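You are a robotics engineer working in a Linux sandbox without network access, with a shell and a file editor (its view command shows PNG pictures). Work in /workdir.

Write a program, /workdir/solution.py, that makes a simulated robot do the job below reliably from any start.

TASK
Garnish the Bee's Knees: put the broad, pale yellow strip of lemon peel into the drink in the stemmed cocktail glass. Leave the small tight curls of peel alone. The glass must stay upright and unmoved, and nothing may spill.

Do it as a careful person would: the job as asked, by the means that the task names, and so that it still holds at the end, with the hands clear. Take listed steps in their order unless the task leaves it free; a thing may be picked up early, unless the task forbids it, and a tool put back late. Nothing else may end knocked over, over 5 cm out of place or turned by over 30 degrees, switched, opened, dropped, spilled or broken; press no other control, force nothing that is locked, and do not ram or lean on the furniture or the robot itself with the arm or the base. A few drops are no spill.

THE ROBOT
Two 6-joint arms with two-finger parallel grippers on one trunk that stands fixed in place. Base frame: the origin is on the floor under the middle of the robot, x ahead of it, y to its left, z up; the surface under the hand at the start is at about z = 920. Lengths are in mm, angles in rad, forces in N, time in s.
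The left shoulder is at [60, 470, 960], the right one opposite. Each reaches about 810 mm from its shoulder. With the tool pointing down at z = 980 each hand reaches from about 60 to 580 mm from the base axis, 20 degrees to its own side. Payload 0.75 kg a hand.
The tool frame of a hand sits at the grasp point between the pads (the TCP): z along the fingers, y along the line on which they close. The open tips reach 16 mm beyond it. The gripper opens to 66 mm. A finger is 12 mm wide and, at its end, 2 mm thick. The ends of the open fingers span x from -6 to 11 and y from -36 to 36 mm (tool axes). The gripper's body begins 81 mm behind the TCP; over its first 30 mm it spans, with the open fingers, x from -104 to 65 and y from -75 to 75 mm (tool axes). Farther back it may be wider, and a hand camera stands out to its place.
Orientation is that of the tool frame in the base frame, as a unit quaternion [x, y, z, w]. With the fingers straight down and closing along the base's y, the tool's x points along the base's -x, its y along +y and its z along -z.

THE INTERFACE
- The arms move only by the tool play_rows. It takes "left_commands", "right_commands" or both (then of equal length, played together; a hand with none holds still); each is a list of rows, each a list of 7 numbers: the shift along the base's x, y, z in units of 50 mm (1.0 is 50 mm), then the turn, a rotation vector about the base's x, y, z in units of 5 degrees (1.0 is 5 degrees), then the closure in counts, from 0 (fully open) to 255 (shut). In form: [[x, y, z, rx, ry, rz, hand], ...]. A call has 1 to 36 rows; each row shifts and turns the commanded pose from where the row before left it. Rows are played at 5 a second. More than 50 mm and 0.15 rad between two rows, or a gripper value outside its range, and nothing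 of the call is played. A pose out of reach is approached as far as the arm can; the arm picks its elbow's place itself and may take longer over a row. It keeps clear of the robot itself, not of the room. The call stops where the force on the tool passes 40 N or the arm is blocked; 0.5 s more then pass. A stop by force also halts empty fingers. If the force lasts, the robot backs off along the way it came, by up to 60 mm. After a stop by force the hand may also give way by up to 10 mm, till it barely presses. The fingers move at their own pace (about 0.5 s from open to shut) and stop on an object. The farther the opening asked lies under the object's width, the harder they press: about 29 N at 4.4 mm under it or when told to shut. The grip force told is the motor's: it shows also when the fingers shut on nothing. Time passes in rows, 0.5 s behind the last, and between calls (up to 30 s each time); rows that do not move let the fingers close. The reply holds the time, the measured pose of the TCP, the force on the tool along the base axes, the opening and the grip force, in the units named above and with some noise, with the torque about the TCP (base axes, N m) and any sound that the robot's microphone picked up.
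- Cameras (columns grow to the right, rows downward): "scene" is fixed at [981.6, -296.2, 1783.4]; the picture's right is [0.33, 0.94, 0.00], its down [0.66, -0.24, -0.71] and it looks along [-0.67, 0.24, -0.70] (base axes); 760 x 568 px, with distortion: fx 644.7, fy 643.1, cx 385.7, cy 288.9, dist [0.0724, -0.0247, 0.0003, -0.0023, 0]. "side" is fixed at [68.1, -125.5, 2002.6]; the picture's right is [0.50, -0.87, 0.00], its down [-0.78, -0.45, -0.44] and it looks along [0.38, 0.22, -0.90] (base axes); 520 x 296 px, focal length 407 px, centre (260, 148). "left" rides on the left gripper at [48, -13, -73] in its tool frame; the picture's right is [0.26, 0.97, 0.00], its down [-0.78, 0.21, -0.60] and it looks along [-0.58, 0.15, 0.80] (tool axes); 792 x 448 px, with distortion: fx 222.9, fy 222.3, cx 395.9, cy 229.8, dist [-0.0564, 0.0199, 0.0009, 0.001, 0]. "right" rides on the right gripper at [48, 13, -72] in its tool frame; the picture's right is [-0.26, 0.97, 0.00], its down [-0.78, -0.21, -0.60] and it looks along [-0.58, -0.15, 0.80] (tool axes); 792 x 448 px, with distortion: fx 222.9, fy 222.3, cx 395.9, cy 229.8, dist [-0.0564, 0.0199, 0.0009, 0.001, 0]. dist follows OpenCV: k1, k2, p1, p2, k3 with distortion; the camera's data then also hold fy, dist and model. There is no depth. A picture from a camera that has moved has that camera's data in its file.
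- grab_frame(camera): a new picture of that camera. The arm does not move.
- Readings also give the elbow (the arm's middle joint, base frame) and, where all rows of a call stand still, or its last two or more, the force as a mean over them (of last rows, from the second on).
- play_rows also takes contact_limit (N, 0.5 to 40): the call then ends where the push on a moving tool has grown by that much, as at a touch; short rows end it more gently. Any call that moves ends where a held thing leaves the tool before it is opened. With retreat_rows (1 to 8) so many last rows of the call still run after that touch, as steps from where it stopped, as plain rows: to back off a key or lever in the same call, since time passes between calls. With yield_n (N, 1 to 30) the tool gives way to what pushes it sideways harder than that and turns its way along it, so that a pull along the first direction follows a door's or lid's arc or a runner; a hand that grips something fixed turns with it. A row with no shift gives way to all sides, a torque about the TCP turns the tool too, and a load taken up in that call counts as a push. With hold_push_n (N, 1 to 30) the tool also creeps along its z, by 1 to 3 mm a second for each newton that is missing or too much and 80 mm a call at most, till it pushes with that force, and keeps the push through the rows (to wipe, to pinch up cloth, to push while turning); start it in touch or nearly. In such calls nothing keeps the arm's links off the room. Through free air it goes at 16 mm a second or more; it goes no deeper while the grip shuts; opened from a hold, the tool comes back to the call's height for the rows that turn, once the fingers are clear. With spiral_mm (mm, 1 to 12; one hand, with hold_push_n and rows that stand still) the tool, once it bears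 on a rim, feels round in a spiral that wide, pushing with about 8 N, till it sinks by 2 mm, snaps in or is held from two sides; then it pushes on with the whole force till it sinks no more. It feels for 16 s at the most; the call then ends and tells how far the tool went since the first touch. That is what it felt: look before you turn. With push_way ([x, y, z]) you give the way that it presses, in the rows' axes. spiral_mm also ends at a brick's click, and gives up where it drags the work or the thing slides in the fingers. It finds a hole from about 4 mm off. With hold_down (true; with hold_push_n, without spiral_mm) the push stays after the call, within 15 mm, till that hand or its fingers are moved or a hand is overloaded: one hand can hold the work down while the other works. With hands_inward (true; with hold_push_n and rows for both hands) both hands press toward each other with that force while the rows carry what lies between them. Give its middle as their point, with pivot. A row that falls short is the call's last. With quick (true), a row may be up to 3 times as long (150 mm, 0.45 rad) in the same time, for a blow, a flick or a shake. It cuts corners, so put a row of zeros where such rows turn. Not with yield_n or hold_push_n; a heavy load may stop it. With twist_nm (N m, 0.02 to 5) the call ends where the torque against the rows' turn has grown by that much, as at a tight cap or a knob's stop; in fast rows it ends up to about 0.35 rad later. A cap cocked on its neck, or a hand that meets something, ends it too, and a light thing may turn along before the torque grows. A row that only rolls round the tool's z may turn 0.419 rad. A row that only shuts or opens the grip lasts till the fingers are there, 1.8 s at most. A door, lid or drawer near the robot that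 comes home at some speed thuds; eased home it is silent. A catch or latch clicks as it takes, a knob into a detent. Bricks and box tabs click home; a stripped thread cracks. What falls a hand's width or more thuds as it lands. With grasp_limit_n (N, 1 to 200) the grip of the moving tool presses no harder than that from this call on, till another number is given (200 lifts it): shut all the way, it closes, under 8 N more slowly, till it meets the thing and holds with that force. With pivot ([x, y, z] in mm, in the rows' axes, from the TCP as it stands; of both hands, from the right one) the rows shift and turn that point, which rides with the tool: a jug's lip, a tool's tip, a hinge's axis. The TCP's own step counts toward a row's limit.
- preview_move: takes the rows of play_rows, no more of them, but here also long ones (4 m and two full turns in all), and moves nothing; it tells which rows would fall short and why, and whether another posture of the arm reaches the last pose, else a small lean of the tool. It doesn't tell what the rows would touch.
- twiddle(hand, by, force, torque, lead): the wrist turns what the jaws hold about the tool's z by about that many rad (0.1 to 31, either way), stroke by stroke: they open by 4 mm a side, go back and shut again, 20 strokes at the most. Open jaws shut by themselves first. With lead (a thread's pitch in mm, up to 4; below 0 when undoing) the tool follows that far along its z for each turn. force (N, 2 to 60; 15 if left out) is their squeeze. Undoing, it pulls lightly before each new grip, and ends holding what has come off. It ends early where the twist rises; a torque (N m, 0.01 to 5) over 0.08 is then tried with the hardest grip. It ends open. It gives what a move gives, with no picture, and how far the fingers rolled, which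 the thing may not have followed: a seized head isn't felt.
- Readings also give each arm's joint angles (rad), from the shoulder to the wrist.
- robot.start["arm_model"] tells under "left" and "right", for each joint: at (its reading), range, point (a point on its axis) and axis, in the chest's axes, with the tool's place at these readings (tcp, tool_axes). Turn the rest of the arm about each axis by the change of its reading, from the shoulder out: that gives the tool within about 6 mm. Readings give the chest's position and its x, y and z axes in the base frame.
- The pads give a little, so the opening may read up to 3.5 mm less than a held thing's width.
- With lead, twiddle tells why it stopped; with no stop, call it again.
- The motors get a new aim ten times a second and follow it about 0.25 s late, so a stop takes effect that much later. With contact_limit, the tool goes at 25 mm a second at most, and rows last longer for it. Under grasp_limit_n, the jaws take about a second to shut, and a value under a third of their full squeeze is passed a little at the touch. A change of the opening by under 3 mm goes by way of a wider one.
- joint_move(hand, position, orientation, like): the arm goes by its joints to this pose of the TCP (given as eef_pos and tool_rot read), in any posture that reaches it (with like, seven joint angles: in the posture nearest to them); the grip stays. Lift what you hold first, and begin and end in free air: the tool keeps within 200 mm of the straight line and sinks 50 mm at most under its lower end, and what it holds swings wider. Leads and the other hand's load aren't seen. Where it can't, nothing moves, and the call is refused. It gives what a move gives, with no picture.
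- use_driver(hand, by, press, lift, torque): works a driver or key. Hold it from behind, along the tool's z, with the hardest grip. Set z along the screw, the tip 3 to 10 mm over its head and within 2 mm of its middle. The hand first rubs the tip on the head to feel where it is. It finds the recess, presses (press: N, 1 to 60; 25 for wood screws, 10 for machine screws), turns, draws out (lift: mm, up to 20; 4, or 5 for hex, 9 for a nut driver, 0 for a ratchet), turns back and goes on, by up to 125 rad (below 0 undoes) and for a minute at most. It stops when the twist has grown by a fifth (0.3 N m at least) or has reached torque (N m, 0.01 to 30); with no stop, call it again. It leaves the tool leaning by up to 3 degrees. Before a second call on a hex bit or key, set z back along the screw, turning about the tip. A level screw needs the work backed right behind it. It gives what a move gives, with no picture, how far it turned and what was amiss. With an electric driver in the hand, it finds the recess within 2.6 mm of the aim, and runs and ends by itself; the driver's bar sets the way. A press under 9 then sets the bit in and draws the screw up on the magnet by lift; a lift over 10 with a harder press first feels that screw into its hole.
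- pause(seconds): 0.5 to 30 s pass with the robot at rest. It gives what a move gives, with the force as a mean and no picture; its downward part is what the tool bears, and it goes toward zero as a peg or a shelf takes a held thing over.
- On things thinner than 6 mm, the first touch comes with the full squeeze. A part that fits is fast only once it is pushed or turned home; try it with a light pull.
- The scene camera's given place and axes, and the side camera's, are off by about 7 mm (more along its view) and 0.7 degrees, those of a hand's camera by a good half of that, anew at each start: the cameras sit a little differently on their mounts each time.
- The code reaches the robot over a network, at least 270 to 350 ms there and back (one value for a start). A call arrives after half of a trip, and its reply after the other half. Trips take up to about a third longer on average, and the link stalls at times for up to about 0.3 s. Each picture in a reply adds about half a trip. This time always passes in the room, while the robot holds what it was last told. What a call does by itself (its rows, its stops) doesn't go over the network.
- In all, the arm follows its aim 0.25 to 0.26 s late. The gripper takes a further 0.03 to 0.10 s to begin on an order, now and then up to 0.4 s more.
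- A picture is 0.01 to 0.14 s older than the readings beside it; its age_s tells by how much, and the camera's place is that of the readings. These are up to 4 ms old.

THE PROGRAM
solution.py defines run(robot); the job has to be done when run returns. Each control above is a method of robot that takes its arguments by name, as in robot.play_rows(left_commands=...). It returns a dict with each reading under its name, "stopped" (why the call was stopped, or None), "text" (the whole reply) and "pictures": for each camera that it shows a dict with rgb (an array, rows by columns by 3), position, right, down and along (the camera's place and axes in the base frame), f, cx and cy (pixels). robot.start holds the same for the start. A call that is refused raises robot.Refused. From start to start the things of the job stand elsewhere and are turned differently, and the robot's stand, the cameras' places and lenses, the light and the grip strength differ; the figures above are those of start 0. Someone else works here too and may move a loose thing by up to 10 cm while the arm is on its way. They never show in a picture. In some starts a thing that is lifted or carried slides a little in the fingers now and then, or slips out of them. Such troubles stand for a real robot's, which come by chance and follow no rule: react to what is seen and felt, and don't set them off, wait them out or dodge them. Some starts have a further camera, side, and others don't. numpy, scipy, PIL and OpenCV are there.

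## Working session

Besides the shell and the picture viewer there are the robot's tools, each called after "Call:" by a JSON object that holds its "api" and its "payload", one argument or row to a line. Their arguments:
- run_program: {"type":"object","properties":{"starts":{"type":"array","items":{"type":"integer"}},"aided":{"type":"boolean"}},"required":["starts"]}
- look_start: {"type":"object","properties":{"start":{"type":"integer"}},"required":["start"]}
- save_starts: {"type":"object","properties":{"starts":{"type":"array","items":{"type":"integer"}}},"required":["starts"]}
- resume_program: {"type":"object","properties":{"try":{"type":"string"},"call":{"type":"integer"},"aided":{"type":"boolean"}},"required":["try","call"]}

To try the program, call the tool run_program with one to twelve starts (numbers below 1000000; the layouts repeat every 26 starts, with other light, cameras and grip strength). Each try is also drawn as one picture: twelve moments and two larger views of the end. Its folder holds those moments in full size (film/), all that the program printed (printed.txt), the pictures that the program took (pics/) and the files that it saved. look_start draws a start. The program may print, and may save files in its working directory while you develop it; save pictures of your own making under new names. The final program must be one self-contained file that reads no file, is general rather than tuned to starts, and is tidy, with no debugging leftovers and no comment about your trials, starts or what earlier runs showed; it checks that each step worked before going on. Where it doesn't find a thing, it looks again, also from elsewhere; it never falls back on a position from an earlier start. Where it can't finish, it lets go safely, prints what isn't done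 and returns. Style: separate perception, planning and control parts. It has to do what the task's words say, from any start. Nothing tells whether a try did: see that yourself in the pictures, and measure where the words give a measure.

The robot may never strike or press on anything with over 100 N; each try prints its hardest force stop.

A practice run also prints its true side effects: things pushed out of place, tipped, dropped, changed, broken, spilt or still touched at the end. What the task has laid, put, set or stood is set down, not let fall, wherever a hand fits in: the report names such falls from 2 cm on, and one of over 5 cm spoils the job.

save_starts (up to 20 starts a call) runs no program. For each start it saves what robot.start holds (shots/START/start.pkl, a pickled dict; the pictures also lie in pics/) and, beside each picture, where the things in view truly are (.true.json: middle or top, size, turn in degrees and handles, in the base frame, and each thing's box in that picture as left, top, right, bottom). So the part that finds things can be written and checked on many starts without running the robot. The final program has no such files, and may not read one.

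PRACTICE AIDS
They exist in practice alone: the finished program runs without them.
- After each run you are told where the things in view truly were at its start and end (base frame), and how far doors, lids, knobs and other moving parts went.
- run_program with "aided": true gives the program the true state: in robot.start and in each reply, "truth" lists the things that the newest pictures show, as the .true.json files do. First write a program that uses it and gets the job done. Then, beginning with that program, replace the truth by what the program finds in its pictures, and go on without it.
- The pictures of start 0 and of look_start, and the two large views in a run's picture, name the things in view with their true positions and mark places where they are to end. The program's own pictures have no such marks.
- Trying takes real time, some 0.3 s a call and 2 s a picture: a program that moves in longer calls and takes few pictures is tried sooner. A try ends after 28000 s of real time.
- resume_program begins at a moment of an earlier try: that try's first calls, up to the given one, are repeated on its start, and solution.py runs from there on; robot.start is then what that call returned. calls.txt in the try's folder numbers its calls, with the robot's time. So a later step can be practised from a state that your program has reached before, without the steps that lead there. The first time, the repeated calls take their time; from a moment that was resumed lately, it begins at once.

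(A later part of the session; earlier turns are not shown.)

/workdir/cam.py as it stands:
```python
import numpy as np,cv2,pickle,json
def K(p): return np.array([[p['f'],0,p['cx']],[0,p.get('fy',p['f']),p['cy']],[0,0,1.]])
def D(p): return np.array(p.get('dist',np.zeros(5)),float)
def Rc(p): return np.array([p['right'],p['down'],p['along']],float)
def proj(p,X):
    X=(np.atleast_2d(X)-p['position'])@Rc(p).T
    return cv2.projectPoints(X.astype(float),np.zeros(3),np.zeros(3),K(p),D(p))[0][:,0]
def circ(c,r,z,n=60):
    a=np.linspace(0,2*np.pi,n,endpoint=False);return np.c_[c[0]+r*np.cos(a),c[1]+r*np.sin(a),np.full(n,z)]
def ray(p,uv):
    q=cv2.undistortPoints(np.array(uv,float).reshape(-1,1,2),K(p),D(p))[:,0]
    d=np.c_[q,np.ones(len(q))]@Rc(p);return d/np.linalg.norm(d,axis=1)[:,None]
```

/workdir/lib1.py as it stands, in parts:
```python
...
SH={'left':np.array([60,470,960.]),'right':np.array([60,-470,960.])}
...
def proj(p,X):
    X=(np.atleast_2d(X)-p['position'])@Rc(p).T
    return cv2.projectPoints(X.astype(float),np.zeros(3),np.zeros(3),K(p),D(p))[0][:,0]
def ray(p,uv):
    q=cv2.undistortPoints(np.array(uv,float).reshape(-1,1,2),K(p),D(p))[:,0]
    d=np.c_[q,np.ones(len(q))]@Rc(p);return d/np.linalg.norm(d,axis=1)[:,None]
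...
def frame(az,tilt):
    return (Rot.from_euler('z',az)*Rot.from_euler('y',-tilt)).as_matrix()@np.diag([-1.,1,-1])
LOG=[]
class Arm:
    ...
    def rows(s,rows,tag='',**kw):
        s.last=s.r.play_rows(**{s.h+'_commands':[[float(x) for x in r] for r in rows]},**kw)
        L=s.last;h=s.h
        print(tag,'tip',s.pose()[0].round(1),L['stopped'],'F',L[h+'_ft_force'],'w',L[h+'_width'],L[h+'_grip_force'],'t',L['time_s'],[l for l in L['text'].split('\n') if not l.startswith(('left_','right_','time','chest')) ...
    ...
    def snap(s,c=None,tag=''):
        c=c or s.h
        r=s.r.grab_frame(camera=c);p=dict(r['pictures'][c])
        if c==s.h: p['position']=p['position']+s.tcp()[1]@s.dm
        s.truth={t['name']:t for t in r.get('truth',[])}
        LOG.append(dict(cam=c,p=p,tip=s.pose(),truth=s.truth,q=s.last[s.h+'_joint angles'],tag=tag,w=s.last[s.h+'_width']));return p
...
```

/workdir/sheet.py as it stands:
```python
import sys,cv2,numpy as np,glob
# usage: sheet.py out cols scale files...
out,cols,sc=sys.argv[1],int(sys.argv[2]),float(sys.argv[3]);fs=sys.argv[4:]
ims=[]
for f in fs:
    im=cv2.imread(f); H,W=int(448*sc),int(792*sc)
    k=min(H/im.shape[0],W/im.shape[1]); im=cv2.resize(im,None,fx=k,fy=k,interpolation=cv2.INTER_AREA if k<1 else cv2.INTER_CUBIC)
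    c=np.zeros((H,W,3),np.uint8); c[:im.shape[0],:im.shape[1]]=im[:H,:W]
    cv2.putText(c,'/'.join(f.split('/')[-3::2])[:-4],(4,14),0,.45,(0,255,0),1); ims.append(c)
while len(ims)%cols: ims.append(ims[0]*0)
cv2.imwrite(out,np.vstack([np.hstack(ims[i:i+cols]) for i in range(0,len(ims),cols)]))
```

View /workdir/v/a.png

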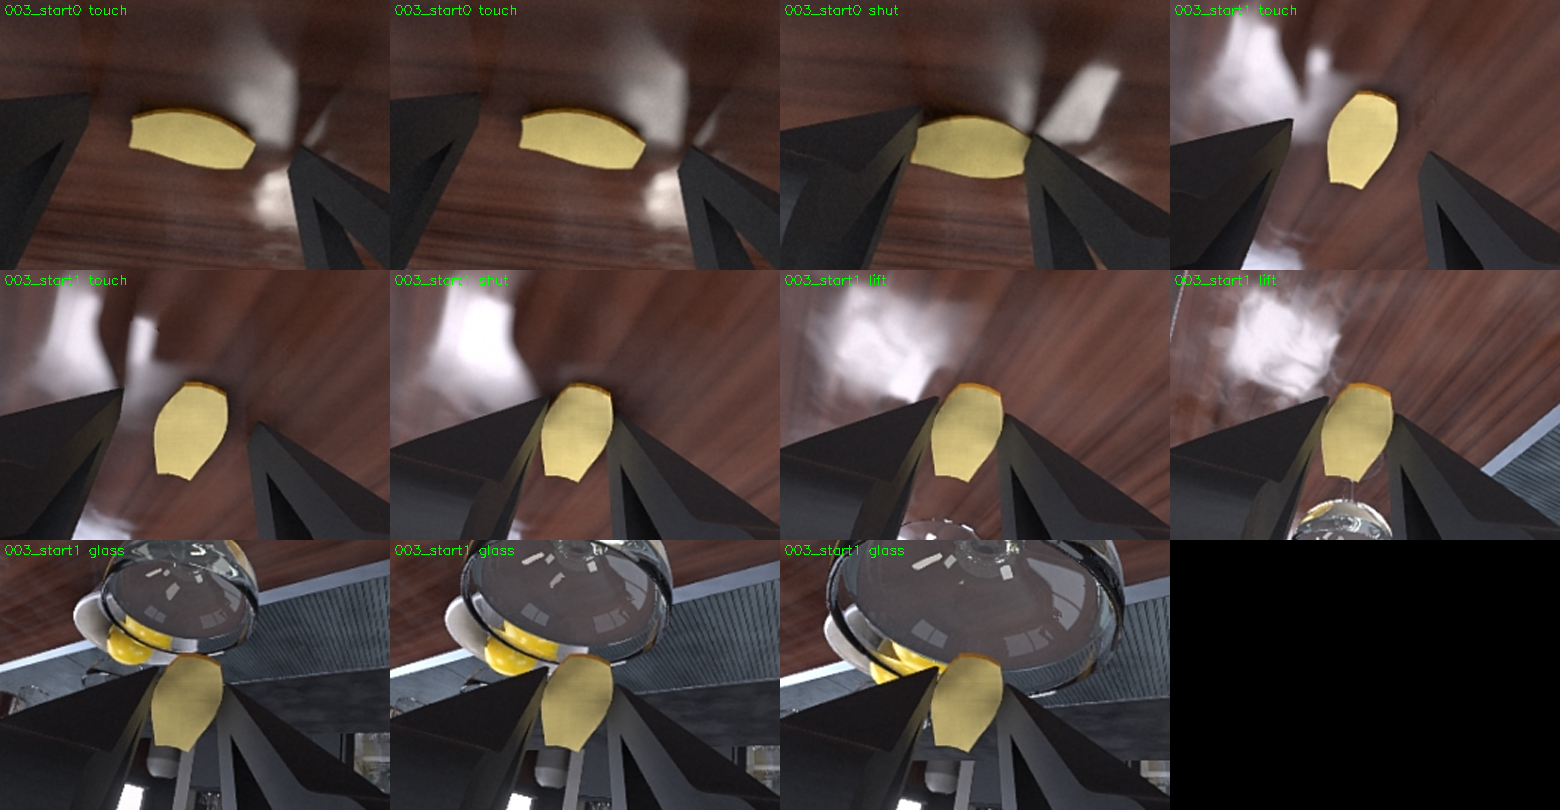

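```bash
cd /workdir; cat > an1.py <<'E'
from lib1 import *
from scipy.optimize import least_squares
import sys
def cen(p,X):
    im=p['rgb'].astype(float);y=np.minimum(im[...,0],im[...,1])-im[...,2]
    m=((y>30)&(im[...,1]>110)).astype(np.uint8)
    n,lab,st,c=cv2.connectedComponentsWithStats(m)
    u=proj(p,X)[0];k=min((i for i in range(1,n) if st[i,4]>40),key=lambda i:np.linalg.norm(c[i]-u));return c[k]
for r in sys.argv[1:]:
    L=[e for e in pickle.load(open(f'runs/{r}/log.pkl','rb')) if e['tag'] in('grid','appr','touch')]
    P=np.array(L[0]['truth']['broad lemon twist']['centre'])
    for sel in (range(5),range(len(L))):
        S=[L[i] for i in sel];U=[ray(e['p'],cen(e['p'],P))[0] for e in S]
        def f(v):
            E=Rot.from_rotvec(v[3:]).as_matrix();o=[]
            for e,u in zip(S,U):
                t=e['tip'][0];c=t+E@(e['p']['position']-t);d=E@u;w=v[:3]-c;o+=list(w-d*(w@d))
            return o
        s=least_squares(f,np.r_[P,0,0,0]);print(r,'P-true',(s.x[:3]-P).round(1),'rot',np.degrees(s.x[3:]).round(1),'res',np.linalg.norm(s.fun.reshape(-1,3),axis=1).round(1))
E
python an1.py 003_start0 003_start1
```

```text
003_start0 P-true [-0.8 14.4  2.7] rot [-1.9 -6.2  0.5] res [0.9 1.1 1.3 2.  0.4]
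003_start0 P-true [-1.6 14.8  0.6] rot [-1.4 -5.1  0.6] res [0.3 1.7 1.7 1.6 1.1 0.9 0.1 0.2 0.5 0.5]
003_start1 P-true [-2.4 -1.6  0.2] rot [3.4 0.1 1.9] res [0.3 0.7 0.8 1.  0.3]
003_start1 P-true [ 0.3 -1.4  0.1] rot [ 3.4 -1.1  2.5] res [0.6 0.3 1.1 1.3 1.1 0.7 0.5 0.3 0.4 0.5]
```

```bash
cd /workdir; tail -5 runs/003_start1/calls.txt; cat > exp2.py <<'E'
def run(robot):
    a=Arm.__new__(Arm);a.r=robot;a.h='left';a.last=robot.start;a.g=255;a.dm=np.zeros(3)
    a.rows([[0,0,0,0,0,0,255]]*2)
    a.rows([[-7/50/4,3/50/4,-17/50/4,0,0,0,255]]*4+[[0]*6+[255]]);a.snap(tag='a');print(a.truth.get('broad lemon twist'))
    a.rows([[0,0,0,0,0,0,140]]*2);a.snap(tag='a');print(a.truth.get('broad lemon twist'))
    a.rows([[0,0,0,0,0,0,140]]*8);a.snap(tag='a');print(a.truth.get('broad lemon twist'))
    a.rows([[-.1,.1,.3,0,0,0,140]]*4);a.snap(tag='a');a.snap('scene');a.snap('side')
    pickle.dump(LOG,open('log.pkl','wb'))
E
cat lib1.py exp2.py > solution.py
```

```text
46 61.1 s play_rows
47 62.3 s play_rows
48 62.7 s grab_frame
49 63.2 s grab_frame
50 63.7 s grab_frame
```

Call:
{"api": "resume_program", "payload": {
  "try": "003_start1",
  "call": 48,
  "aided": true
}}

```text
start 1: the program ran to its end; ended at 75 s after 11 calls; force stops 0; side effects: none; picture: runs/004_start1/film.png
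truly, at the start (base frame, mm): broad lemon twist middle [471.0, 139.0, 924.0], turned -79.0 degrees; cocktail glass middle [518.0, -14.0, 979.0], turned -170.0 degrees; lemon wedge middle [423.0, -498.0, 940.0]; cutting board middle [480.0, -500.0, 926.0], turned -90.0 degrees; lemon half middle [505.0, -455.0, 951.0], turned -90.0 degrees; lemon half middle [515.0, -540.0, 951.0], turned -50.0 degrees; cocktail strainer middle [475.0, 630.0, 925.0], turned 110.0 degrees; jigger middle [615.0, 485.0, 978.0], turned -90.0 degrees; lemon twist middle [394.0, -152.0, 932.0], turned -79.0 degrees; coaster middle [410.0, -780.0, 923.0], turned -85.0 degrees; lemon twist middle [426.0, -155.0, 932.0], turned -90.0 degrees; lemon twist middle [410.0, -140.0, 932.0], turned -89.0 degrees; garnish dish middle [425.0, -148.0, 929.0], turned -90.0 degrees; small funnel middle [615.0, -710.0, 964.0], turned -90.0 degrees
truly, at the end (base frame, mm): cocktail glass middle [518.0, -14.0, 979.0], turned -170.0 degrees; lemon middle [612.0, -133.0, 951.0]; lemon twist middle [410.0, -140.0, 932.0], turned -89.0 degrees; garnish dish middle [425.0, -148.0, 929.0], turned -90.0 degrees; lemon twist middle [426.0, -155.0, 932.0], turned -90.0 degrees; lemon wedge middle [423.0, -498.0, 940.0]; lemon twist middle [394.0, -152.0, 932.0], turned -79.0 degrees; lemon dish middle [620.0, -158.0, 939.0], turned -90.0 degrees; gin bottle middle [720.0, 145.0, 1072.0], turned -120.0 degrees; lemon middle [635.0, -182.0, 953.0]; gin bottle cap middle [720.0, 145.0, 1218.0], turned -120.0 degrees; cutting board middle [480.0, -500.0, 926.0], turned -90.0 degrees; lemon half middle [505.0, -455.0, 951.0], turned -90.0 degrees; lemon half middle [515.0, -540.0, 951.0], turned -50.0 degrees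; honey syrup bottle lever middle [741.0, 253.0, 1072.0], turned to 25.0 degrees (shut 0.0, open 135.0); honey syrup bottle bail middle [734.0, 263.0, 1050.0], turned to 160.2 degrees (shut 0.0, open 170.0)
truly, parts that move: lemon juice bottle bail turns from 0 (shut) to 170 (open) degrees: 168.1 at the start, 168.1 to 168.1 on the way, 168.1 at the end; lemon juice bottle lever turns from 0 (shut) to 135 (open) degrees: 24.3 at the start, 24.3 to 24.3 on the way, 24.3 at the end; honey syrup bottle lever turns from 0 (shut) to 135 (open) degrees: 25 at the start, 25 to 25 on the way, 25 at the end; honey syrup bottle bail turns from 0 (shut) to 170 (open) degrees: 160.2 at the start, 160.2 to 160.2 on the way, 160.2 at the end
 tip [ 520.7  -17.7 1058.9] None F [18.6, -19.2, 9.1] w 21.2 7.6 t 64.1 []
 tip [ 514.1  -14.4 1036.1] None F [25.9, -26.8, 10.3] w 21.2 8.0 t 66.0 []
{'name': 'broad lemon twist', 'centre': [518.0, -15.0, 1035.0], 'size': [30.0, 22.0, 27.0], 'yaw': -44.0, 'tilt': 13, 'foot_top_z': [1018.0, 1052.0]}
 tip [ 513.8  -14.4 1036.6] None F [8.5, -8.0, -0.3] w 30.2 0.0 t 68.1 []
{'name': 'broad lemon twist', 'centre': [518.0, -15.0, 997.0], 'size': [30.0, 22.0, 27.0], 'yaw': -46.0, 'tilt': 39, 'foot_top_z': [977.0, 1017.0]}
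 tip [ 513.4  -14.7 1037.6] None F [6.8, -7.2, -2.6] w 30.2 0.0 t 71.1 []
{'name': 'broad lemon twist', 'centre': [518.0, -15.0, 997.0], 'size': [30.0, 22.0, 27.0], 'yaw': -46.0, 'tilt': 39, 'foot_top_z': [977.0, 1017.0]}
 tip [ 495.7    3.6 1093.6] None F [-1.7, 2.5, -10.7] w 30.2 0.1 t 73.3 []
```

View /workdir/runs/004_start1/film.png

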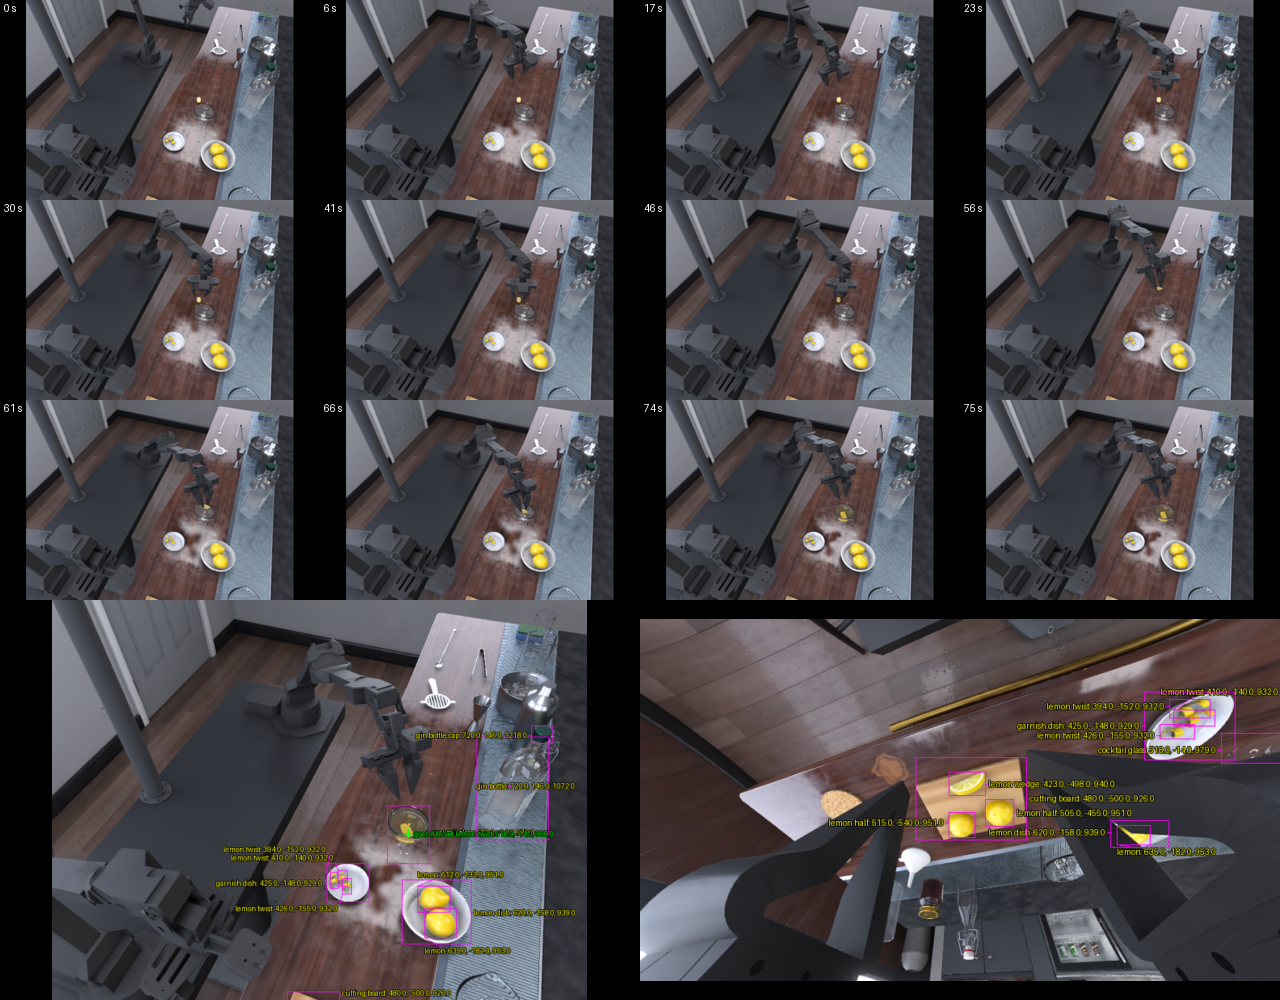

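```bash
cd /workdir; F=($(ls runs/004_start1/pics/*.png | grep -v 000_)); python sheet.py v/b.png 2 .85 ${F[0]} ${F[2]} ${F[3]} ${F[4]}
```

```text
(no output)
```

View /workdir/v/b.png

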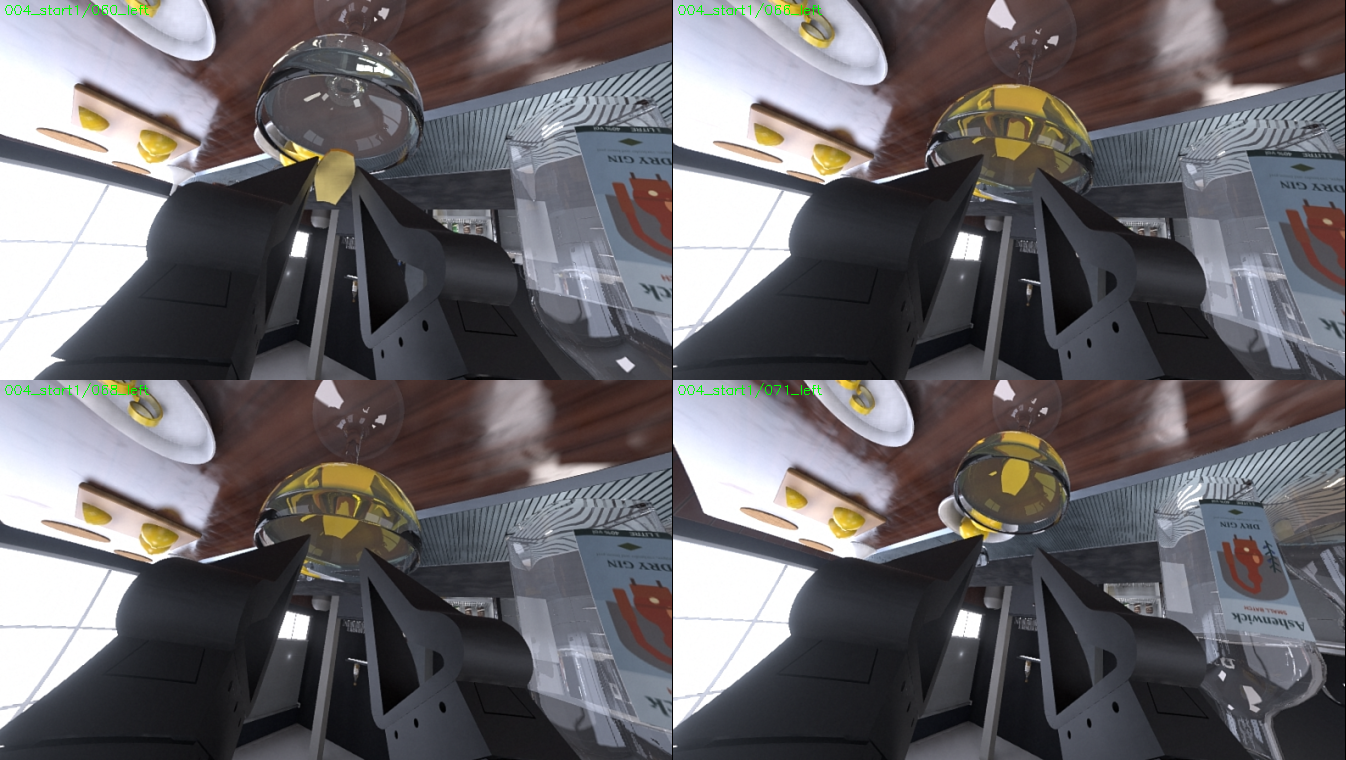

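```bash
cd /workdir; cat > exp3.py <<'E'
def run(robot):
    rng=np.random.default_rng(0);out=[]
    h='left';last=robot.start
    cp=np.array(last[h+'_eef_pos']);cR=Rot.from_quat(last[h+'_tool_rot']).as_matrix()
    def mv(p,R,hold=1):
        nonlocal cp,cR
        d=p-cp;w=Rot.from_matrix(R@cR.T).as_rotvec()
        n=max(1,int(np.ceil(max(np.linalg.norm(d)/25,np.linalg.norm(w)/.12))))
        r=robot.play_rows(left_commands=[[float(x) for x in (*(d/n/50),*(np.degrees(w)/n/5),0)]]*n+[[0]*7]*hold)
        cp,cR=p,R
        out.append(dict(cp=cp,cR=cR,**{k:v for k,v in r.items() if k not in('pictures','truth')}))
    for r,z,t in((480,1050,.3),(620,1080,.6),(670,1080,.75)):
        az=-.85;u=np.array([np.cos(az),np.sin(az),0]);P=SH[h]+r*u;P[2]=z;R=frame(az,t)
        mv(P,R)
        for k in range(3): mv(P,R,2)
        for k in range(8): mv(P+[0,0,-3*(k+1)],R)
        for k in range(8): mv(P+[0,0,-24+3*(k+1)],R)
        for k in range(5): mv(P-2*(k+1)*u,R)
        for k in range(5): mv(P-10*u+2*(k+1)*u,R)
        for k in range(10): mv(P+rng.uniform(-8,8,3),Rot.from_rotvec(rng.normal(0,.01,3)).as_matrix()@R)
    pickle.dump(out,open('log.pkl','wb'))
E
cat lib1.py exp3.py > solution.py
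```

```text
(no output)
```

Call:
{"api": "run_program", "payload": {
  "starts": [3]
}}

```text
start 3: the program ran to its end; ended at 152 s after 120 calls; force stops 0; side effects: none; picture: runs/005_start3/film.png
truly, at the start (base frame, mm): broad lemon twist middle [334.0, 151.0, 924.0], turned 180.0 degrees; cocktail glass middle [573.0, -114.0, 979.0], turned 133.0 degrees; lemon wedge middle [373.0, -498.0, 940.0]; lemon half middle [455.0, -455.0, 951.0], turned -90.0 degrees; cutting board middle [430.0, -500.0, 926.0], turned -90.0 degrees; lemon half middle [465.0, -540.0, 951.0], turned -50.0 degrees; cocktail strainer middle [425.0, 630.0, 925.0], turned 110.0 degrees; lemon twist middle [401.0, -264.0, 932.0], turned -79.0 degrees; jigger middle [565.0, 485.0, 978.0], turned -90.0 degrees; lemon twist middle [433.0, -267.0, 932.0], turned -90.0 degrees; lemon twist middle [417.0, -252.0, 932.0], turned -89.0 degrees; garnish dish middle [432.0, -260.0, 929.0], turned -90.0 degrees; coaster middle [360.0, -780.0, 923.0], turned -85.0 degrees; shaker lid middle [705.0, 465.0, 1097.0], turned -90.0 degrees; small funnel middle [565.0, -710.0, 964.0], turned -90.0 degrees; empty swing-top bottle stopper middle [705.0, -595.0, 1113.0], turned to -0.0 degrees (shut 0.0, open 180.0)
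truly, at the end (base frame, mm): broad lemon twist middle [334.0, 151.0, 924.0], turned 180.0 degrees; cocktail glass middle [573.0, -114.0, 979.0], turned 133.0 degrees; lemon wedge middle [373.0, -498.0, 940.0]; gin bottle middle [670.0, 145.0, 1072.0], turned -120.0 degrees; lemon middle [619.0, -245.0, 951.0]; lemon half middle [455.0, -455.0, 951.0], turned -90.0 degrees; cutting board middle [430.0, -500.0, 926.0], turned -90.0 degrees; lemon twist middle [417.0, -252.0, 932.0], turned -89.0 degrees; garnish dish middle [432.0, -260.0, 929.0], turned -90.0 degrees; lemon twist middle [433.0, -267.0, 932.0], turned -90.0 degrees; lemon half middle [465.0, -540.0, 951.0], turned -50.0 degrees; lemon twist middle [401.0, -264.0, 932.0], turned -79.0 degrees; lemon dish middle [627.0, -270.0, 939.0], turned -90.0 degrees; lemon middle [642.0, -294.0, 953.0]; lemon juice bottle stopper middle [729.0, 270.0, 1029.0], turned to -157.3 degrees (shut 0.0, open 180.0); lemon juice bottle bail middle [729.0, 283.0, 1047.0], turned to 168.1 degrees (shut 0.0, open 170.0)
truly, parts that move: empty swing-top bottle stopper turns from 0 (shut) to 180 (open) degrees: -0 at the start, -0 to -0 on the way, -0 at the end; lemon juice bottle stopper turns from 0 (shut) to 180 (open) degrees: -157.3 at the start, -157.3 to -157.3 on the way, -157.3 at the end; lemon juice bottle bail turns from 0 (shut) to 170 (open) degrees: 168.1 at the start, 168.1 to 168.1 on the way, 168.1 at the end; lemon juice bottle lever turns from 0 (shut) to 135 (open) degrees: 24.3 at the start, 24.3 to 24.3 on the way, 24.3 at the end
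```

```bash
cd /workdir; cat > kin.py <<'E'
import numpy as np
from scipy.spatial.transform import Rotation as Rot
SH={'left':np.array([60,470,960.]),'right':np.array([60,-470,960.])}
L1=np.hypot(300,60);OFF=np.arctan2(60,300);L2=300.;L3=200.
def rot(ax,a): return Rot.from_euler(ax,a).as_matrix()
def fk(h,q):
    A=rot('z',q[0]);B=A@rot('y',q[1]);C=B@rot('y',q[2]);e=SH[h]+B@[60,0,300.];w=e+C@[0,0,L2]
    D=C@rot('z',q[3]);E=D@rot('y',q[4]);F=E@rot('z',q[5])
    p=w+F[:,2]*L3
    ax=[A[:,2],A[:,1],A[:,1],C[:,2],D[:,1],E[:,2]];pt=[SH[h],SH[h],e,w,w,w]
    J=np.array([np.r_[np.cross(a,p-o),a] for a,o in zip(ax,pt)]).T
    return p,F,J
def ik(h,p,R):
    w=p-R[:,2]*L3-SH[h];d=np.linalg.norm(w);q0=np.arctan2(w[1],w[0])
    bend=np.arccos((d*d-L1*L1-L2*L2)/(2*L1*L2));q1=np.arctan2(np.hypot(*w[:2]),w[2])-np.arctan2(L2*np.sin(bend),L1+L2*np.cos(bend))-OFF;q2=bend+OFF
    M=(rot('z',q0)@rot('y',q1+q2)).T@R
    return np.array([q0,q1,q2,np.arctan2(M[1,2],M[0,2]),np.arccos(M[2,2]),np.arctan2(M[2,1],-M[2,0])])
def readq(h,r):
    q=np.array(r[h+'_joint angles'])[[0,1,3,4,5,6]]
    return q*([-1,1,1,-1,1,-1] if h=='left' else 1)
E
python - <<'E'
import sys;sys.path.insert(0,'/workdir')
from kin import *
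import pickle
np.set_printoptions(precision=2,suppress=True,linewidth=200)
L=pickle.load(open('/workdir/runs/005_start3/log.pkl','rb'))
for i,r in enumerate(L):
    q=readq('left',r);p,R,J=fk('left',q);qc=ik('left',r['cp'],r['cR'])
    tau=J.T@np.r_[np.array(r['left_ft_force'])/1000,r['left_moment']]
    if i<40 or i>=80: print(i,'fk',(p-r['left_eef_pos']).round(0),'dz',round(r['left_eef_pos'][2]-r['cp'][2],1),'e',np.degrees(qc-q),'tau',tau[:3], np.degrees(q[1:3]))
E
```

```text
0 fk [ 1. -0.  1.] dz -5.3 e [-0.11 -0.01 -0.75 -0.17  0.22  0.29] tau [0.04 0.95 4.86] [11.97 78.78]
1 fk [ 0. -0. -1.] dz -5.0 e [-0.11 -0.12 -0.75 -0.17  0.22  0.29] tau [0.25 0.93 4.39] [12.09 78.78]
2 fk [ 0.  0. -1.] dz -4.6 e [-0.11 -0.12 -0.7  -0.17  0.22  0.29] tau [0.6  0.84 4.01] [12.09 78.72]
3 fk [-0. -0. -1.] dz -4.5 e [-0.   -0.12 -0.7  -0.17  0.34  0.29] tau [-0.13  0.9   3.08] [12.09 78.72]
4 fk [-0. -1. -0.] dz -1.2 e [-0.   -0.12 -0.13 -0.17  0.17  0.29] tau [ 0.48 -2.33 -1.93] [12.09 78.72]
5 fk [ 0. -0. -1.] dz -0.6 e [-0.   -0.23  0.03 -0.17  0.06  0.29] tau [ 0.17 -2.17 -2.51] [12.2  79.13]
6 fk [-0. -0. -1.] dz 0.2 e [-0.   -0.21  0.18 -0.17 -0.11  0.29] tau [ 0.58 -2.61 -2.28] [12.2  79.53]
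7 fk [ 0. -1. -1.] dz -0.6 e [-0.   -0.19  0.04 -0.17 -0.05  0.29] tau [-0.14 -2.16 -2.54] [12.2  80.21]
8 fk [ 0. -0. -0.] dz -0.3 e [-0.   -0.16  0.12 -0.17 -0.09  0.29] tau [ 0.41 -2.39 -2.6 ] [12.2  80.67]
9 fk [ 0. -0. -0.] dz -0.2 e [-0.   -0.13  0.13 -0.17  0.03  0.29] tau [ 0.18 -2.45 -2.67] [12.2  81.19]
10 fk [ 0. -0.  0.] dz 0.0 e [-0.   -0.09  0.13 -0.17  0.05  0.29] tau [ 0.72 -2.43 -2.19] [12.2 81.7]
11 fk [-0. -1. -1.] dz 0.6 e [ 0.11 -0.16  0.13 -0.17  0.01  0.29] tau [ 0.41 -2.43 -2.36] [12.32 82.22]
12 fk [-1. -1. -1.] dz -2.8 e [ 0.11 -0.21 -0.38 -0.17  0.34  0.29] tau [0.27 0.62 2.52] [12.32 82.22]
13 fk [ 0. -1. -0.] dz -5.4 e [ 0.11 -0.25 -0.67 -0.29  0.44  0.29] tau [0.57 1.65 4.67] [12.32 81.99]
14 fk [ 0. -0. -1.] dz -5.2 e [ 0.11 -0.28 -0.63 -0.29  0.37  0.29] tau [0.38 2.63 5.27] [12.32 81.42]
15 fk [ 0. -0. -0.] dz -5.3 e [ 0.11 -0.3  -0.53 -0.29  0.36  0.29] tau [0.23 2.1  5.1 ] [12.32 80.79]
16 fk [ 0. -0. -0.] dz -5.7 e [ 0.11 -0.33 -0.56 -0.29  0.41  0.29] tau [0.24 2.02 5.02] [12.32 80.27]
17 fk [ 0.  0. -1.] dz -4.7 e [ 0.11 -0.34 -0.43 -0.29  0.28  0.29] tau [0.06 1.67 4.67] [12.32 79.58]
18 fk [ 0. -0. -0.] dz -6.6 e [ 0.11 -0.35 -0.7  -0.29  0.45  0.29] tau [0.51 2.3  5.  ] [12.32 79.3 ]
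19 fk [ 0. -0. -0.] dz -5.5 e [ 0.11 -0.35 -0.47 -0.29  0.34  0.29] tau [0.38 1.97 4.84] [12.32 78.5 ]
20 fk [ 0. -0. -1.] dz -6.0 e [ 0.11 -0.82 -0.01 -0.29  0.17  0.29] tau [-0.09 -1.84 -3.69] [12.38 78.61]
21 fk [ 0. -0. -0.] dz -8.3 e [ 0.11 -1.16  0.15 -0.17  0.02  0.29] tau [-0.22 -1.08 -3.09] [12.32 79.01]
22 fk [ 0. -0. -0.] dz -9.6 e [ 0.11 -1.57  0.54 -0.17 -0.14  0.29] tau [-0.55 -1.18 -4.18] [12.32 79.18]
23 fk [ 0. -0. -0.] dz -13.8 e [ 0.11 -1.97  0.35 -0.17 -0.12  0.29] tau [-0.3  -0.35 -4.61] [12.32 79.93]
24 fk [ 0. -0. -0.] dz -16.2 e [ 0.11 -2.03  0.04 -0.17  0.02  0.29] tau [-0.24 -0.57 -5.44] [11.97 80.79]
25 fk [ 0. -0. -0.] dz -16.0 e [ 0.11 -1.63 -0.51 -0.17  0.17  0.29] tau [0.23 2.37 1.63] [11.97 80.79]
26 fk [ 0. -0. -0.] dz -13.8 e [ 0.11 -1.17 -0.78 -0.17  0.32  0.29] tau [-0.33  2.67  3.55] [11.92 80.5 ]
27 fk [ 0. -0. -0.] dz -10.8 e [ 0.11 -0.76 -0.82 -0.17  0.47  0.29] tau [-0.02  2.4   4.11] [11.92 79.98]
28 fk [ 0. -0. -0.] dz -7.7 e [ 0.11 -0.36 -0.93 -0.17  0.63  0.29] tau [-0.72  2.26  4.83] [11.92 79.53]
29 fk [ 0. -1.  0.] dz -4.4 e [ 0.11  0.05 -0.87 -0.17  0.62  0.17] tau [-0.06  1.58  4.99] [11.92 78.9 ]
30 fk [ 0. -1. -0.] dz -3.7 e [-0.14 -0.04 -0.51  0.25 -0.14 -0.32] tau [0.19 0.47 3.9 ] [12.78 78.9 ]
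31 fk [ 1. -0. -0.] dz -13.9 e [ 0.32 -1.66 -0.05 -0.28  0.17  0.44] tau [-0.29 -1.17 -4.65] [12.78 79.3 ]
32 fk [ 0.  0. -0.] dz -3.5 e [-0.15  0.43 -1.3   0.03  0.96  0.26] tau [0.52 1.98 5.73] [13.12 76.49]
33 fk [ 0. -0. -0.] dz -7.3 e [-0.14 -1.2   0.49  0.04 -0.28 -0.19] tau [-0.11 -1.54 -3.85] [13.18 78.9 ]
34 fk [ 0. -0.  0.] dz -9.8 e [ 0.24 -0.99 -0.22 -0.42  0.09  0.23] tau [-0.16  2.37  4.32] [13.12 76.6 ]
35 fk [-0. -1. -1.] dz -2.5 e [ 0.18 -0.31 -0.11 -0.02  0.14  0.03] tau [-0.5  -2.33 -3.31] [13.18 77.92]
36 fk [ 0. -0. -0.] dz -16.0 e [ 0.03 -1.89 -0.23  0.07  0.73  0.  ] tau [-0.02 -0.13 -4.93] [13.01 78.09]
37 fk [ 0. -1. -0.] dz -6.6 e [ 0.22 -0.16 -0.95 -0.26  0.23  0.25] tau [0.18 1.05 3.98] [13.01 77.98]
38 fk [ 0. -0. -0.] dz -16.9 e [ 0.06 -2.17  0.11 -0.15 -0.03  0.53] tau [ 0.42 -0.78 -5.54] [12.09 79.98]
39 fk [ 0. -0.  0.] dz -4.6 e [ 0.03  0.01 -0.76 -0.1   0.36  0.37] tau [0.36 1.89 5.38] [12.38 78.38]
80 fk [ 0. -0. -0.] dz -7.7 e [-0.11  0.63 -2.18  0.    0.38 -0.  ] tau [-0.01  2.6   5.83] [41.48 33.8 ]
81 fk [ 0. -0.  0.] dz -6.9 e [-0.11  0.4  -1.66  0.    0.38 -0.  ] tau [0.04 2.31 5.18] [41.71 33.29]
82 fk [ 1. -0. -1.] dz -6.8 e [-0.11  0.28 -1.66  0.    0.38 -0.  ] tau [0.04 2.17 4.84] [41.83 33.29]
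83 fk [ 1. -0. -0.] dz -6.7 e [-0.11  0.28 -1.55  0.    0.49 -0.  ] tau [-0.65  1.32  3.86] [41.83 33.17]
84 fk [ 1. -0. -1.] dz -5.7 e [-0.11 -0.2  -0.56  0.   -0.06  0.11] tau [ 0.56 -3.48 -3.3 ] [41.88 33.58]
85 fk [-0. -1. -0.] dz -12.1 e [ 0.   -0.58 -0.82  0.    0.23  0.11] tau [ 0.06 -3.24 -3.94] [41.88 35.12]
86 fk [-0. -1. -0.] dz -15.3 e [ 0.   -0.92 -0.7   0.    0.16  0.11] tau [ 0.17 -2.71 -4.  ] [41.88 36.21]
87 fk [-0. -1.  1.] dz -18.2 e [ 0.   -1.22 -0.53  0.    0.24  0.11] tau [ 0.47 -3.29 -5.03] [41.88 37.18]
88 fk [ 0. -0. -1.] dz -18.9 e [ 0.   -1.61 -0.13 -0.11 -0.12  0.17] tau [ 0.54 -2.74 -4.77] [42.   37.87]
89 fk [ 0. -1. -1.] dz -20.2 e [ 0.   -1.86  0.16 -0.11 -0.21  0.17] tau [ 0.99 -3.02 -5.15] [42.   38.62]
90 fk [ 0. -0. -2.] dz -25.6 e [ 0.   -2.08 -0.35 -0.11 -0.06  0.17] tau [ 0.08 -2.24 -5.59] [42.   40.11]
91 fk [ 0. -0.  0.] dz -27.6 e [ 0.   -2.17 -0.21 -0.11 -0.12  0.17] tau [ 0.28 -2.26 -6.11] [41.88 40.91]
92 fk [ 0. -0. -1.] dz -30.4 e [ 0.   -1.96 -1.26 -0.11  0.63  0.17] tau [0.64 4.75 3.15] [41.88 41.02]
93 fk [ 0. -0. -1.] dz -23.7 e [ 0.   -1.68 -0.7  -0.11  0.3   0.17] tau [0.41 4.72 4.8 ] [41.83 39.48]
94 fk [ 0. -0. -1.] dz -18.6 e [ 0.   -1.44 -0.36 -0.11  0.11  0.17] tau [0.21 4.72 5.6 ] [41.83 38.1 ]
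95 fk [ 1.  0. -2.] dz -17.0 e [ 0.   -1.16 -0.76 -0.11  0.29  0.17] tau [0.24 4.32 5.69] [41.83 37.41]
96 fk [ 1. -0. -1.] dz -15.7 e [ 0.   -0.86 -1.1  -0.11  0.56  0.17] tau [0.43 4.14 5.89] [41.83 36.61]
97 fk [ 1.  0. -1.] dz -7.3 e [ 0.   -0.52 -0.42 -0.11  0.23  0.17] tau [1.04 3.08 6.3 ] [41.83 34.72]
98 fk [-0. -1. -0.] dz -7.7 e [ 0.11 -0.2  -0.91 -0.11  0.51  0.17] tau [0.83 3.65 5.87] [41.88 33.92]
99 fk [-0. -1. -1.] dz -6.7 e [ 0.11 -0.18 -0.86 -0.11  0.38  0.17] tau [0.48 3.47 6.22] [42.28 32.49]
100 fk [ 0. -1. -1.] dz -15.0 e [ 0.11 -1.28 -0.11 -0.11 -0.06  0.17] tau [ 0.38 -3.46 -4.46] [42.4  33.58]
101 fk [-0. -1. -1.] dz -22.7 e [ 0.11 -2.21  0.38 -0.11 -0.32  0.17] tau [-0.18 -2.76 -5.25] [42.4  34.78]
102 fk [-0. -1. -1.] dz -30.1 e [ 0.11 -3.08  0.82 -0.11 -0.51  0.17] tau [-0.   -2.16 -6.24] [42.4  35.92]
103 fk [-0. -1. -1.] dz -32.7 e [ 0.11 -2.93  0.13 -0.11 -0.2   0.17] tau [ 0.07 -2.27 -6.71] [41.42 38.1 ]
104 fk [-0. -1.  0.] dz -31.9 e [ 0.11 -2.97  0.46 -0.11 -0.31  0.17] tau [ 0.29 -1.95 -6.58] [40.68 39.19]
105 fk [-0. -1. -0.] dz -26.0 e [ 0.11 -2.13 -0.27 -0.11  0.08  0.17] tau [-0.5   4.59  4.53] [40.62 38.5 ]
106 fk [-0. -1. -1.] dz -17.7 e [ 0.11 -1.3  -0.56 -0.11  0.29  0.17] tau [-0.23  3.97  5.12] [40.62 37.3 ]
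107 fk [-0. -1. -1.] dz -9.5 e [ 0.11 -0.43 -0.82 -0.11  0.37  0.17] tau [-0.08  3.35  6.02] [40.62 35.98]
108 fk [-0. -1. -1.] dz -7.9 e [ 0.11 -0.31 -0.85 -0.11  0.45  0.17] tau [-0.07  3.4   6.35] [41.42 34.32]
109 fk [-0. -1. -0.] dz -6.7 e [ 0.11 -0.4  -0.4  -0.11  0.21  0.17] tau [-0.68  3.66  6.41] [42.51 32.03]
110 fk [-0. -1. -0.] dz -6.3 e [-0.04  0.48 -2.08 -0.09  1.35  0.1 ] tau [0.17 3.63 6.03] [43.32 28.88]
111 fk [ 0. -1. -1.] dz -7.9 e [ 0.17 -0.32 -0.65 -0.11  0.07  0.04] tau [-0.52  3.35  5.58] [46.01 26.7 ]
112 fk [ 1.  0. -0.] dz -24.7 e [ 0.18 -1.94 -0.36 -0.1   0.18 -0.04] tau [-0.65 -2.62 -4.9 ] [46.12 28.48]
113 fk [ 0. -1. -1.] dz -13.7 e [ 0.37 -1.02 -0.47 -0.38  0.19 -0.  ] tau [-0.31  2.71  4.44] [46.01 26.81]
114 fk [ 0. -1.  0.] dz -32.4 e [ 0.15 -3.14  0.64 -0.1  -0.26  0.34] tau [-0.39 -2.55 -6.74] [41.83 38.67]
115 fk [ 1. -0. -1.] dz -26.3 e [-0.22 -2.26 -0.21  0.16  0.23 -0.08] tau [0.54 4.9  4.48] [41.83 37.87]
116 fk [ 0. -0. -0.] dz -8.8 e [0.27  nan  nan  nan  nan  nan] tau [-1.16  0.07  1.1 ] [50.88 15.18]
117 fk [ 0. -1. -1.] dz -33.2 e [ 0.18 -3.46  1.    0.22 -0.34 -0.17] tau [-0.28 -1.97 -6.34] [42.91 34.78]
118 fk [1. 0. 0.] dz -8.4 e [ 0.05 -0.11 -1.24  0.02  0.84  0.44] tau [0.52 3.22 5.3 ] [46.41 24.98]
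119 fk [ 1. -0. -0.] dz -34.8 e [ 0.17 -2.89 -0.29 -0.15  0.45  0.29] tau [-0.22 -1.54 -5.6 ] [46.01 29.39]/workdir/kin.py:15: RuntimeWarning: invalid value encountered in arccos
  bend=np.arccos((d*d-L1*L1-L2*L2)/(2*L1*L2));q1=np.arctan2(np.hypot(*w[:2]),w[2])-np.arctan2(L2*np.sin(bend),L1+L2*np.cos(bend))-OFF;q2=bend+OFF
```

```bash
cd /workdir; python - <<'E'
import pickle,numpy as np
L=pickle.load(open('/workdir/runs/005_start3/log.pkl','rb'))
F=np.array([np.linalg.norm(r['left_ft_force']) for r in L]);print([F[i:i+40].max().round(1) for i in(0,40,80)])
import sys;sys.path.insert(0,'/workdir')
from kin import *
np.set_printoptions(precision=2,suppress=True,linewidth=200)
for i in (40,44,47,51,55,59,63,64,67,69):
    r=L[i];q=readq('left',r);print(i,np.degrees(ik('left',r['cp'],r['cR'])-q)[1:3],np.degrees(q[1:3]))
E
cat > g1.py <<'E'
from cam import *
import time,glob
def rect(p,z,box,res):
    xs=np.arange(box[0],box[1],res);ys=np.arange(box[2],box[3],res)
    X=np.stack([*np.meshgrid(xs,ys,indexing='ij'),np.full((len(xs),len(ys)),z)],-1)
    c=(X-p['position'])@Rc(p).T;x=c[...,0]/c[...,2];y=c[...,1]/c[...,2];k1,k2,p1,p2,_=D(p);r2=x*x+y*y;k=1+k1*r2+k2*r2*r2
    u=p['f']*(x*k+2*p1*x*y+p2*(r2+2*x*x))+p['cx'];v=p.get('fy',p['f'])*(y*k+p1*(r2+2*y*y)+2*p2*x*y)+p['cy']
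    h,w=p['rgb'].shape[:2];ok=(c[...,2]>0)&(r2<5)&(u>1)&(u<w-2)&(v>1)&(v<h-2)
    return cv2.remap(p['rgb'].astype(np.float32),u.astype(np.float32),v.astype(np.float32),cv2.INTER_CUBIC),ok,xs,ys
def sh(a,dx,dy): return cv2.warpAffine(a,np.float32([[1,0,dy],[0,1,dx]]),a.shape[::-1],flags=cv2.INTER_LINEAR|cv2.WARP_INVERSE_MAP,borderMode=cv2.BORDER_REPLICATE)
def rimmap(p,R=43.3,d=2.5,c0=.06,box=(200,860,-620,620),res=1.25):
    im,ok,xs,ys=rect(p,1037,box,res);g=np.log(im.clip(0).mean(2)+12);S=0;N=24
    for a in np.arange(N)*np.pi/N:
        n=np.array([np.cos(a),np.sin(a)]);t=np.array([-n[1],n[0]])
        s=(g+sh(g,*t*2/res)+sh(g,*-t*2/res))/3
        A,B=sh(s,*n*d/res),sh(s,*-n*d/res)
        v=np.maximum(np.minimum(A,B)-s,.5*(s-np.maximum(A,B))).clip(0);v=v/(v+c0)*ok
        v=v.astype(np.float32)
        for sg in(1,-1):
            f=lambda r:sh(v,*sg*n*r/res)
            S=S+np.maximum(np.maximum(f(R-.8),f(R+.8)),f(R))-.5*(f(R+6)+f(R+9))*.7
    return S/(2*N),xs,ys
def peaks(S,xs,ys,n=3):
    S=S.copy();o=[]
    for _ in range(n):
        i,j=np.unravel_index(S.argmax(),S.shape);o.append((xs[i],ys[j],S[i,j]));S[max(i-20,0):i+20,max(j-20,0):j+20]=-1
    return o
def truth(s):
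    T={}
    for f in glob.glob(f'shots/{s}/pics/*.true.json'):
        for t in json.load(open(f))['things']:T[t['name']]=t
    return T
if __name__=='__main__':
  for s in range(13):
    P=pickle.load(open(f'shots/{s}/start.pkl','rb'))['pictures'];G=truth(s)['cocktail glass']['centre']
    o=''
    for c in('scene','side'):
        t0=time.time();S,xs,ys=rimmap(P[c],d=2.5 if c=='scene' else 3.2)
        o+=f' {c} '+' '.join(f'({x-G[0]:.0f},{y-G[1]:.0f}){v:.2f}' for x,y,v in peaks(S,xs,ys))
    print(s,o,round(time.time()-t0,1))
E
python g1.py
```

```text
[np.float64(20.3), np.float64(32.2), np.float64(37.4)]
40 [ 0.13 -1.38] [33.12 45.21]
44 [-0.26 -0.57] [33.29 45.38]
47 [-0.94  0.03] [33.4 47.5]
51 [-1.5  0.2] [33.4  50.59]
55 [-0.83 -0.77] [33.29 48.3 ]
59 [-0.15 -1.15] [33.4  44.98]
63 [-2.73  0.11] [33.4  48.13]
64 [-2.7   0.05] [32.77 49.22]
67 [-0.67 -0.71] [32.6  46.81]
69 [-0.32 -0.58] [33.58 44.4 ]
0  scene (2,6)0.64 (-100,-270)0.52 (250,176)0.31 side (8,8)0.65 (-197,-250)0.59 (131,594)0.40 0.6
1  scene (-3,3)0.57 (-80,-191)0.47 (241,-177)0.35 side (-13,-5)0.56 (-82,-120)0.50 (162,-358)0.39 0.6
2  scene (-21,-100)0.50 (4,-16)0.50 (152,251)0.45 side (-2,-4)0.62 (145,353)0.44 (105,660)0.42 0.6
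3  scene (17,-16)0.82 (-99,-200)0.50 (91,-58)0.36 side (1,-1)0.56 (160,-270)0.33 (-122,656)0.30 0.5
4  scene (-0,-2)0.47 (-86,337)0.32 (-146,-286)0.31 side (4,-3)0.61 (-39,-220)0.42 (54,116)0.39 0.5
5  scene (-9,6)0.54 (-81,-388)0.49 (219,-51)0.23 side (1,9)0.65 (-210,-345)0.52 (176,-50)0.40 0.5
6  scene (8,8)0.45 (184,-313)0.31 (256,-220)0.30 side (7,-8)0.63 (-72,-327)0.57 (204,-483)0.42 0.5
7  scene (10,-4)0.57 (-2,-204)0.45 (200,150)0.26 side (-83,-181)0.64 (2,4)0.56 (224,-337)0.40 0.5
8  scene (-2,-21)0.45 (-20,-75)0.31 (141,206)0.31 side (1,2)0.61 (-78,-155)0.47 (36,704)0.41 0.5
9  scene (43,-194)0.60 (-4,2)0.52 (229,97)0.38 side (-6,-7)0.55 (-31,-158)0.54 (-1,-560)0.40 0.5
10  scene (-5,14)0.58 (8,-293)0.49 (-174,-447)0.22 side (-10,3)0.46 (229,-453)0.37 (324,-404)0.37 0.5
11  scene (-6,-0)0.65 (-117,-230)0.41 (277,-333)0.32 side (6,12)0.45 (-203,-248)0.29 (106,503)0.27 0.5
12  scene (-5,-8)0.47 (-152,-488)0.35 (16,159)0.35 side (-6,-4)0.57 (-153,-154)0.56 (124,186)0.40 0.6
```

```bash
cd /workdir; cat > hm.py <<'E'
from cam import *
from scipy.spatial.transform import Rotation as Rot
S=[(0,y,-95,27) for y in(-52,-26,0,26,52)]+[(-40,0,-115,26),(-80,0,-108,30),(52,0,-80,24),(30,0,-105,24),(0,0,-135,36),(0,0,-170,34),(0,0,-200,36)]
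for s in(-1,1): S+=[(4,s*35,10,6),(4,s*38,-4,10),(2,s*43,-22,16),(3,s*45,-45,22),(0,s*45,-68,24)]
S=np.array(S,float);ims=[]
for s,h in((6,'left'),(12,'left'),(10,'left'),(9,'left'),(8,'left'),(7,'right')):
    d=pickle.load(open(f'shots/{s}/start.pkl','rb'));p=d['pictures']['scene']
    t=np.array(d[h+'_eef_pos']);R=Rot.from_quat(d[h+'_tool_rot']).as_matrix()
    X=t+S[:,:3]@R.T;U=proj(p,X);c=proj(p,t+R@[0,0,-90])[0]
    im=cv2.resize((cv2.getRectSubPix(p['rgb'],(240,260),tuple(c))[:,:,::-1]/255.)**.6*255,None,fx=2,fy=2,interpolation=cv2.INTER_CUBIC).clip(0,255).astype(np.uint8)
    for u,x,r in zip(U,X,S[:,3]): cv2.circle(im,tuple(int(v) for v in(u-c+[120,130])*2),int(2*r*p['f']/((x-p['position'])@p['along'])),(0,255,0),1)
    ims.append(im)
cv2.imwrite('v/a.png',np.vstack([np.hstack(ims[:3]),np.hstack(ims[3:])]))
E
python hm.py
```

```text
(no output)
```

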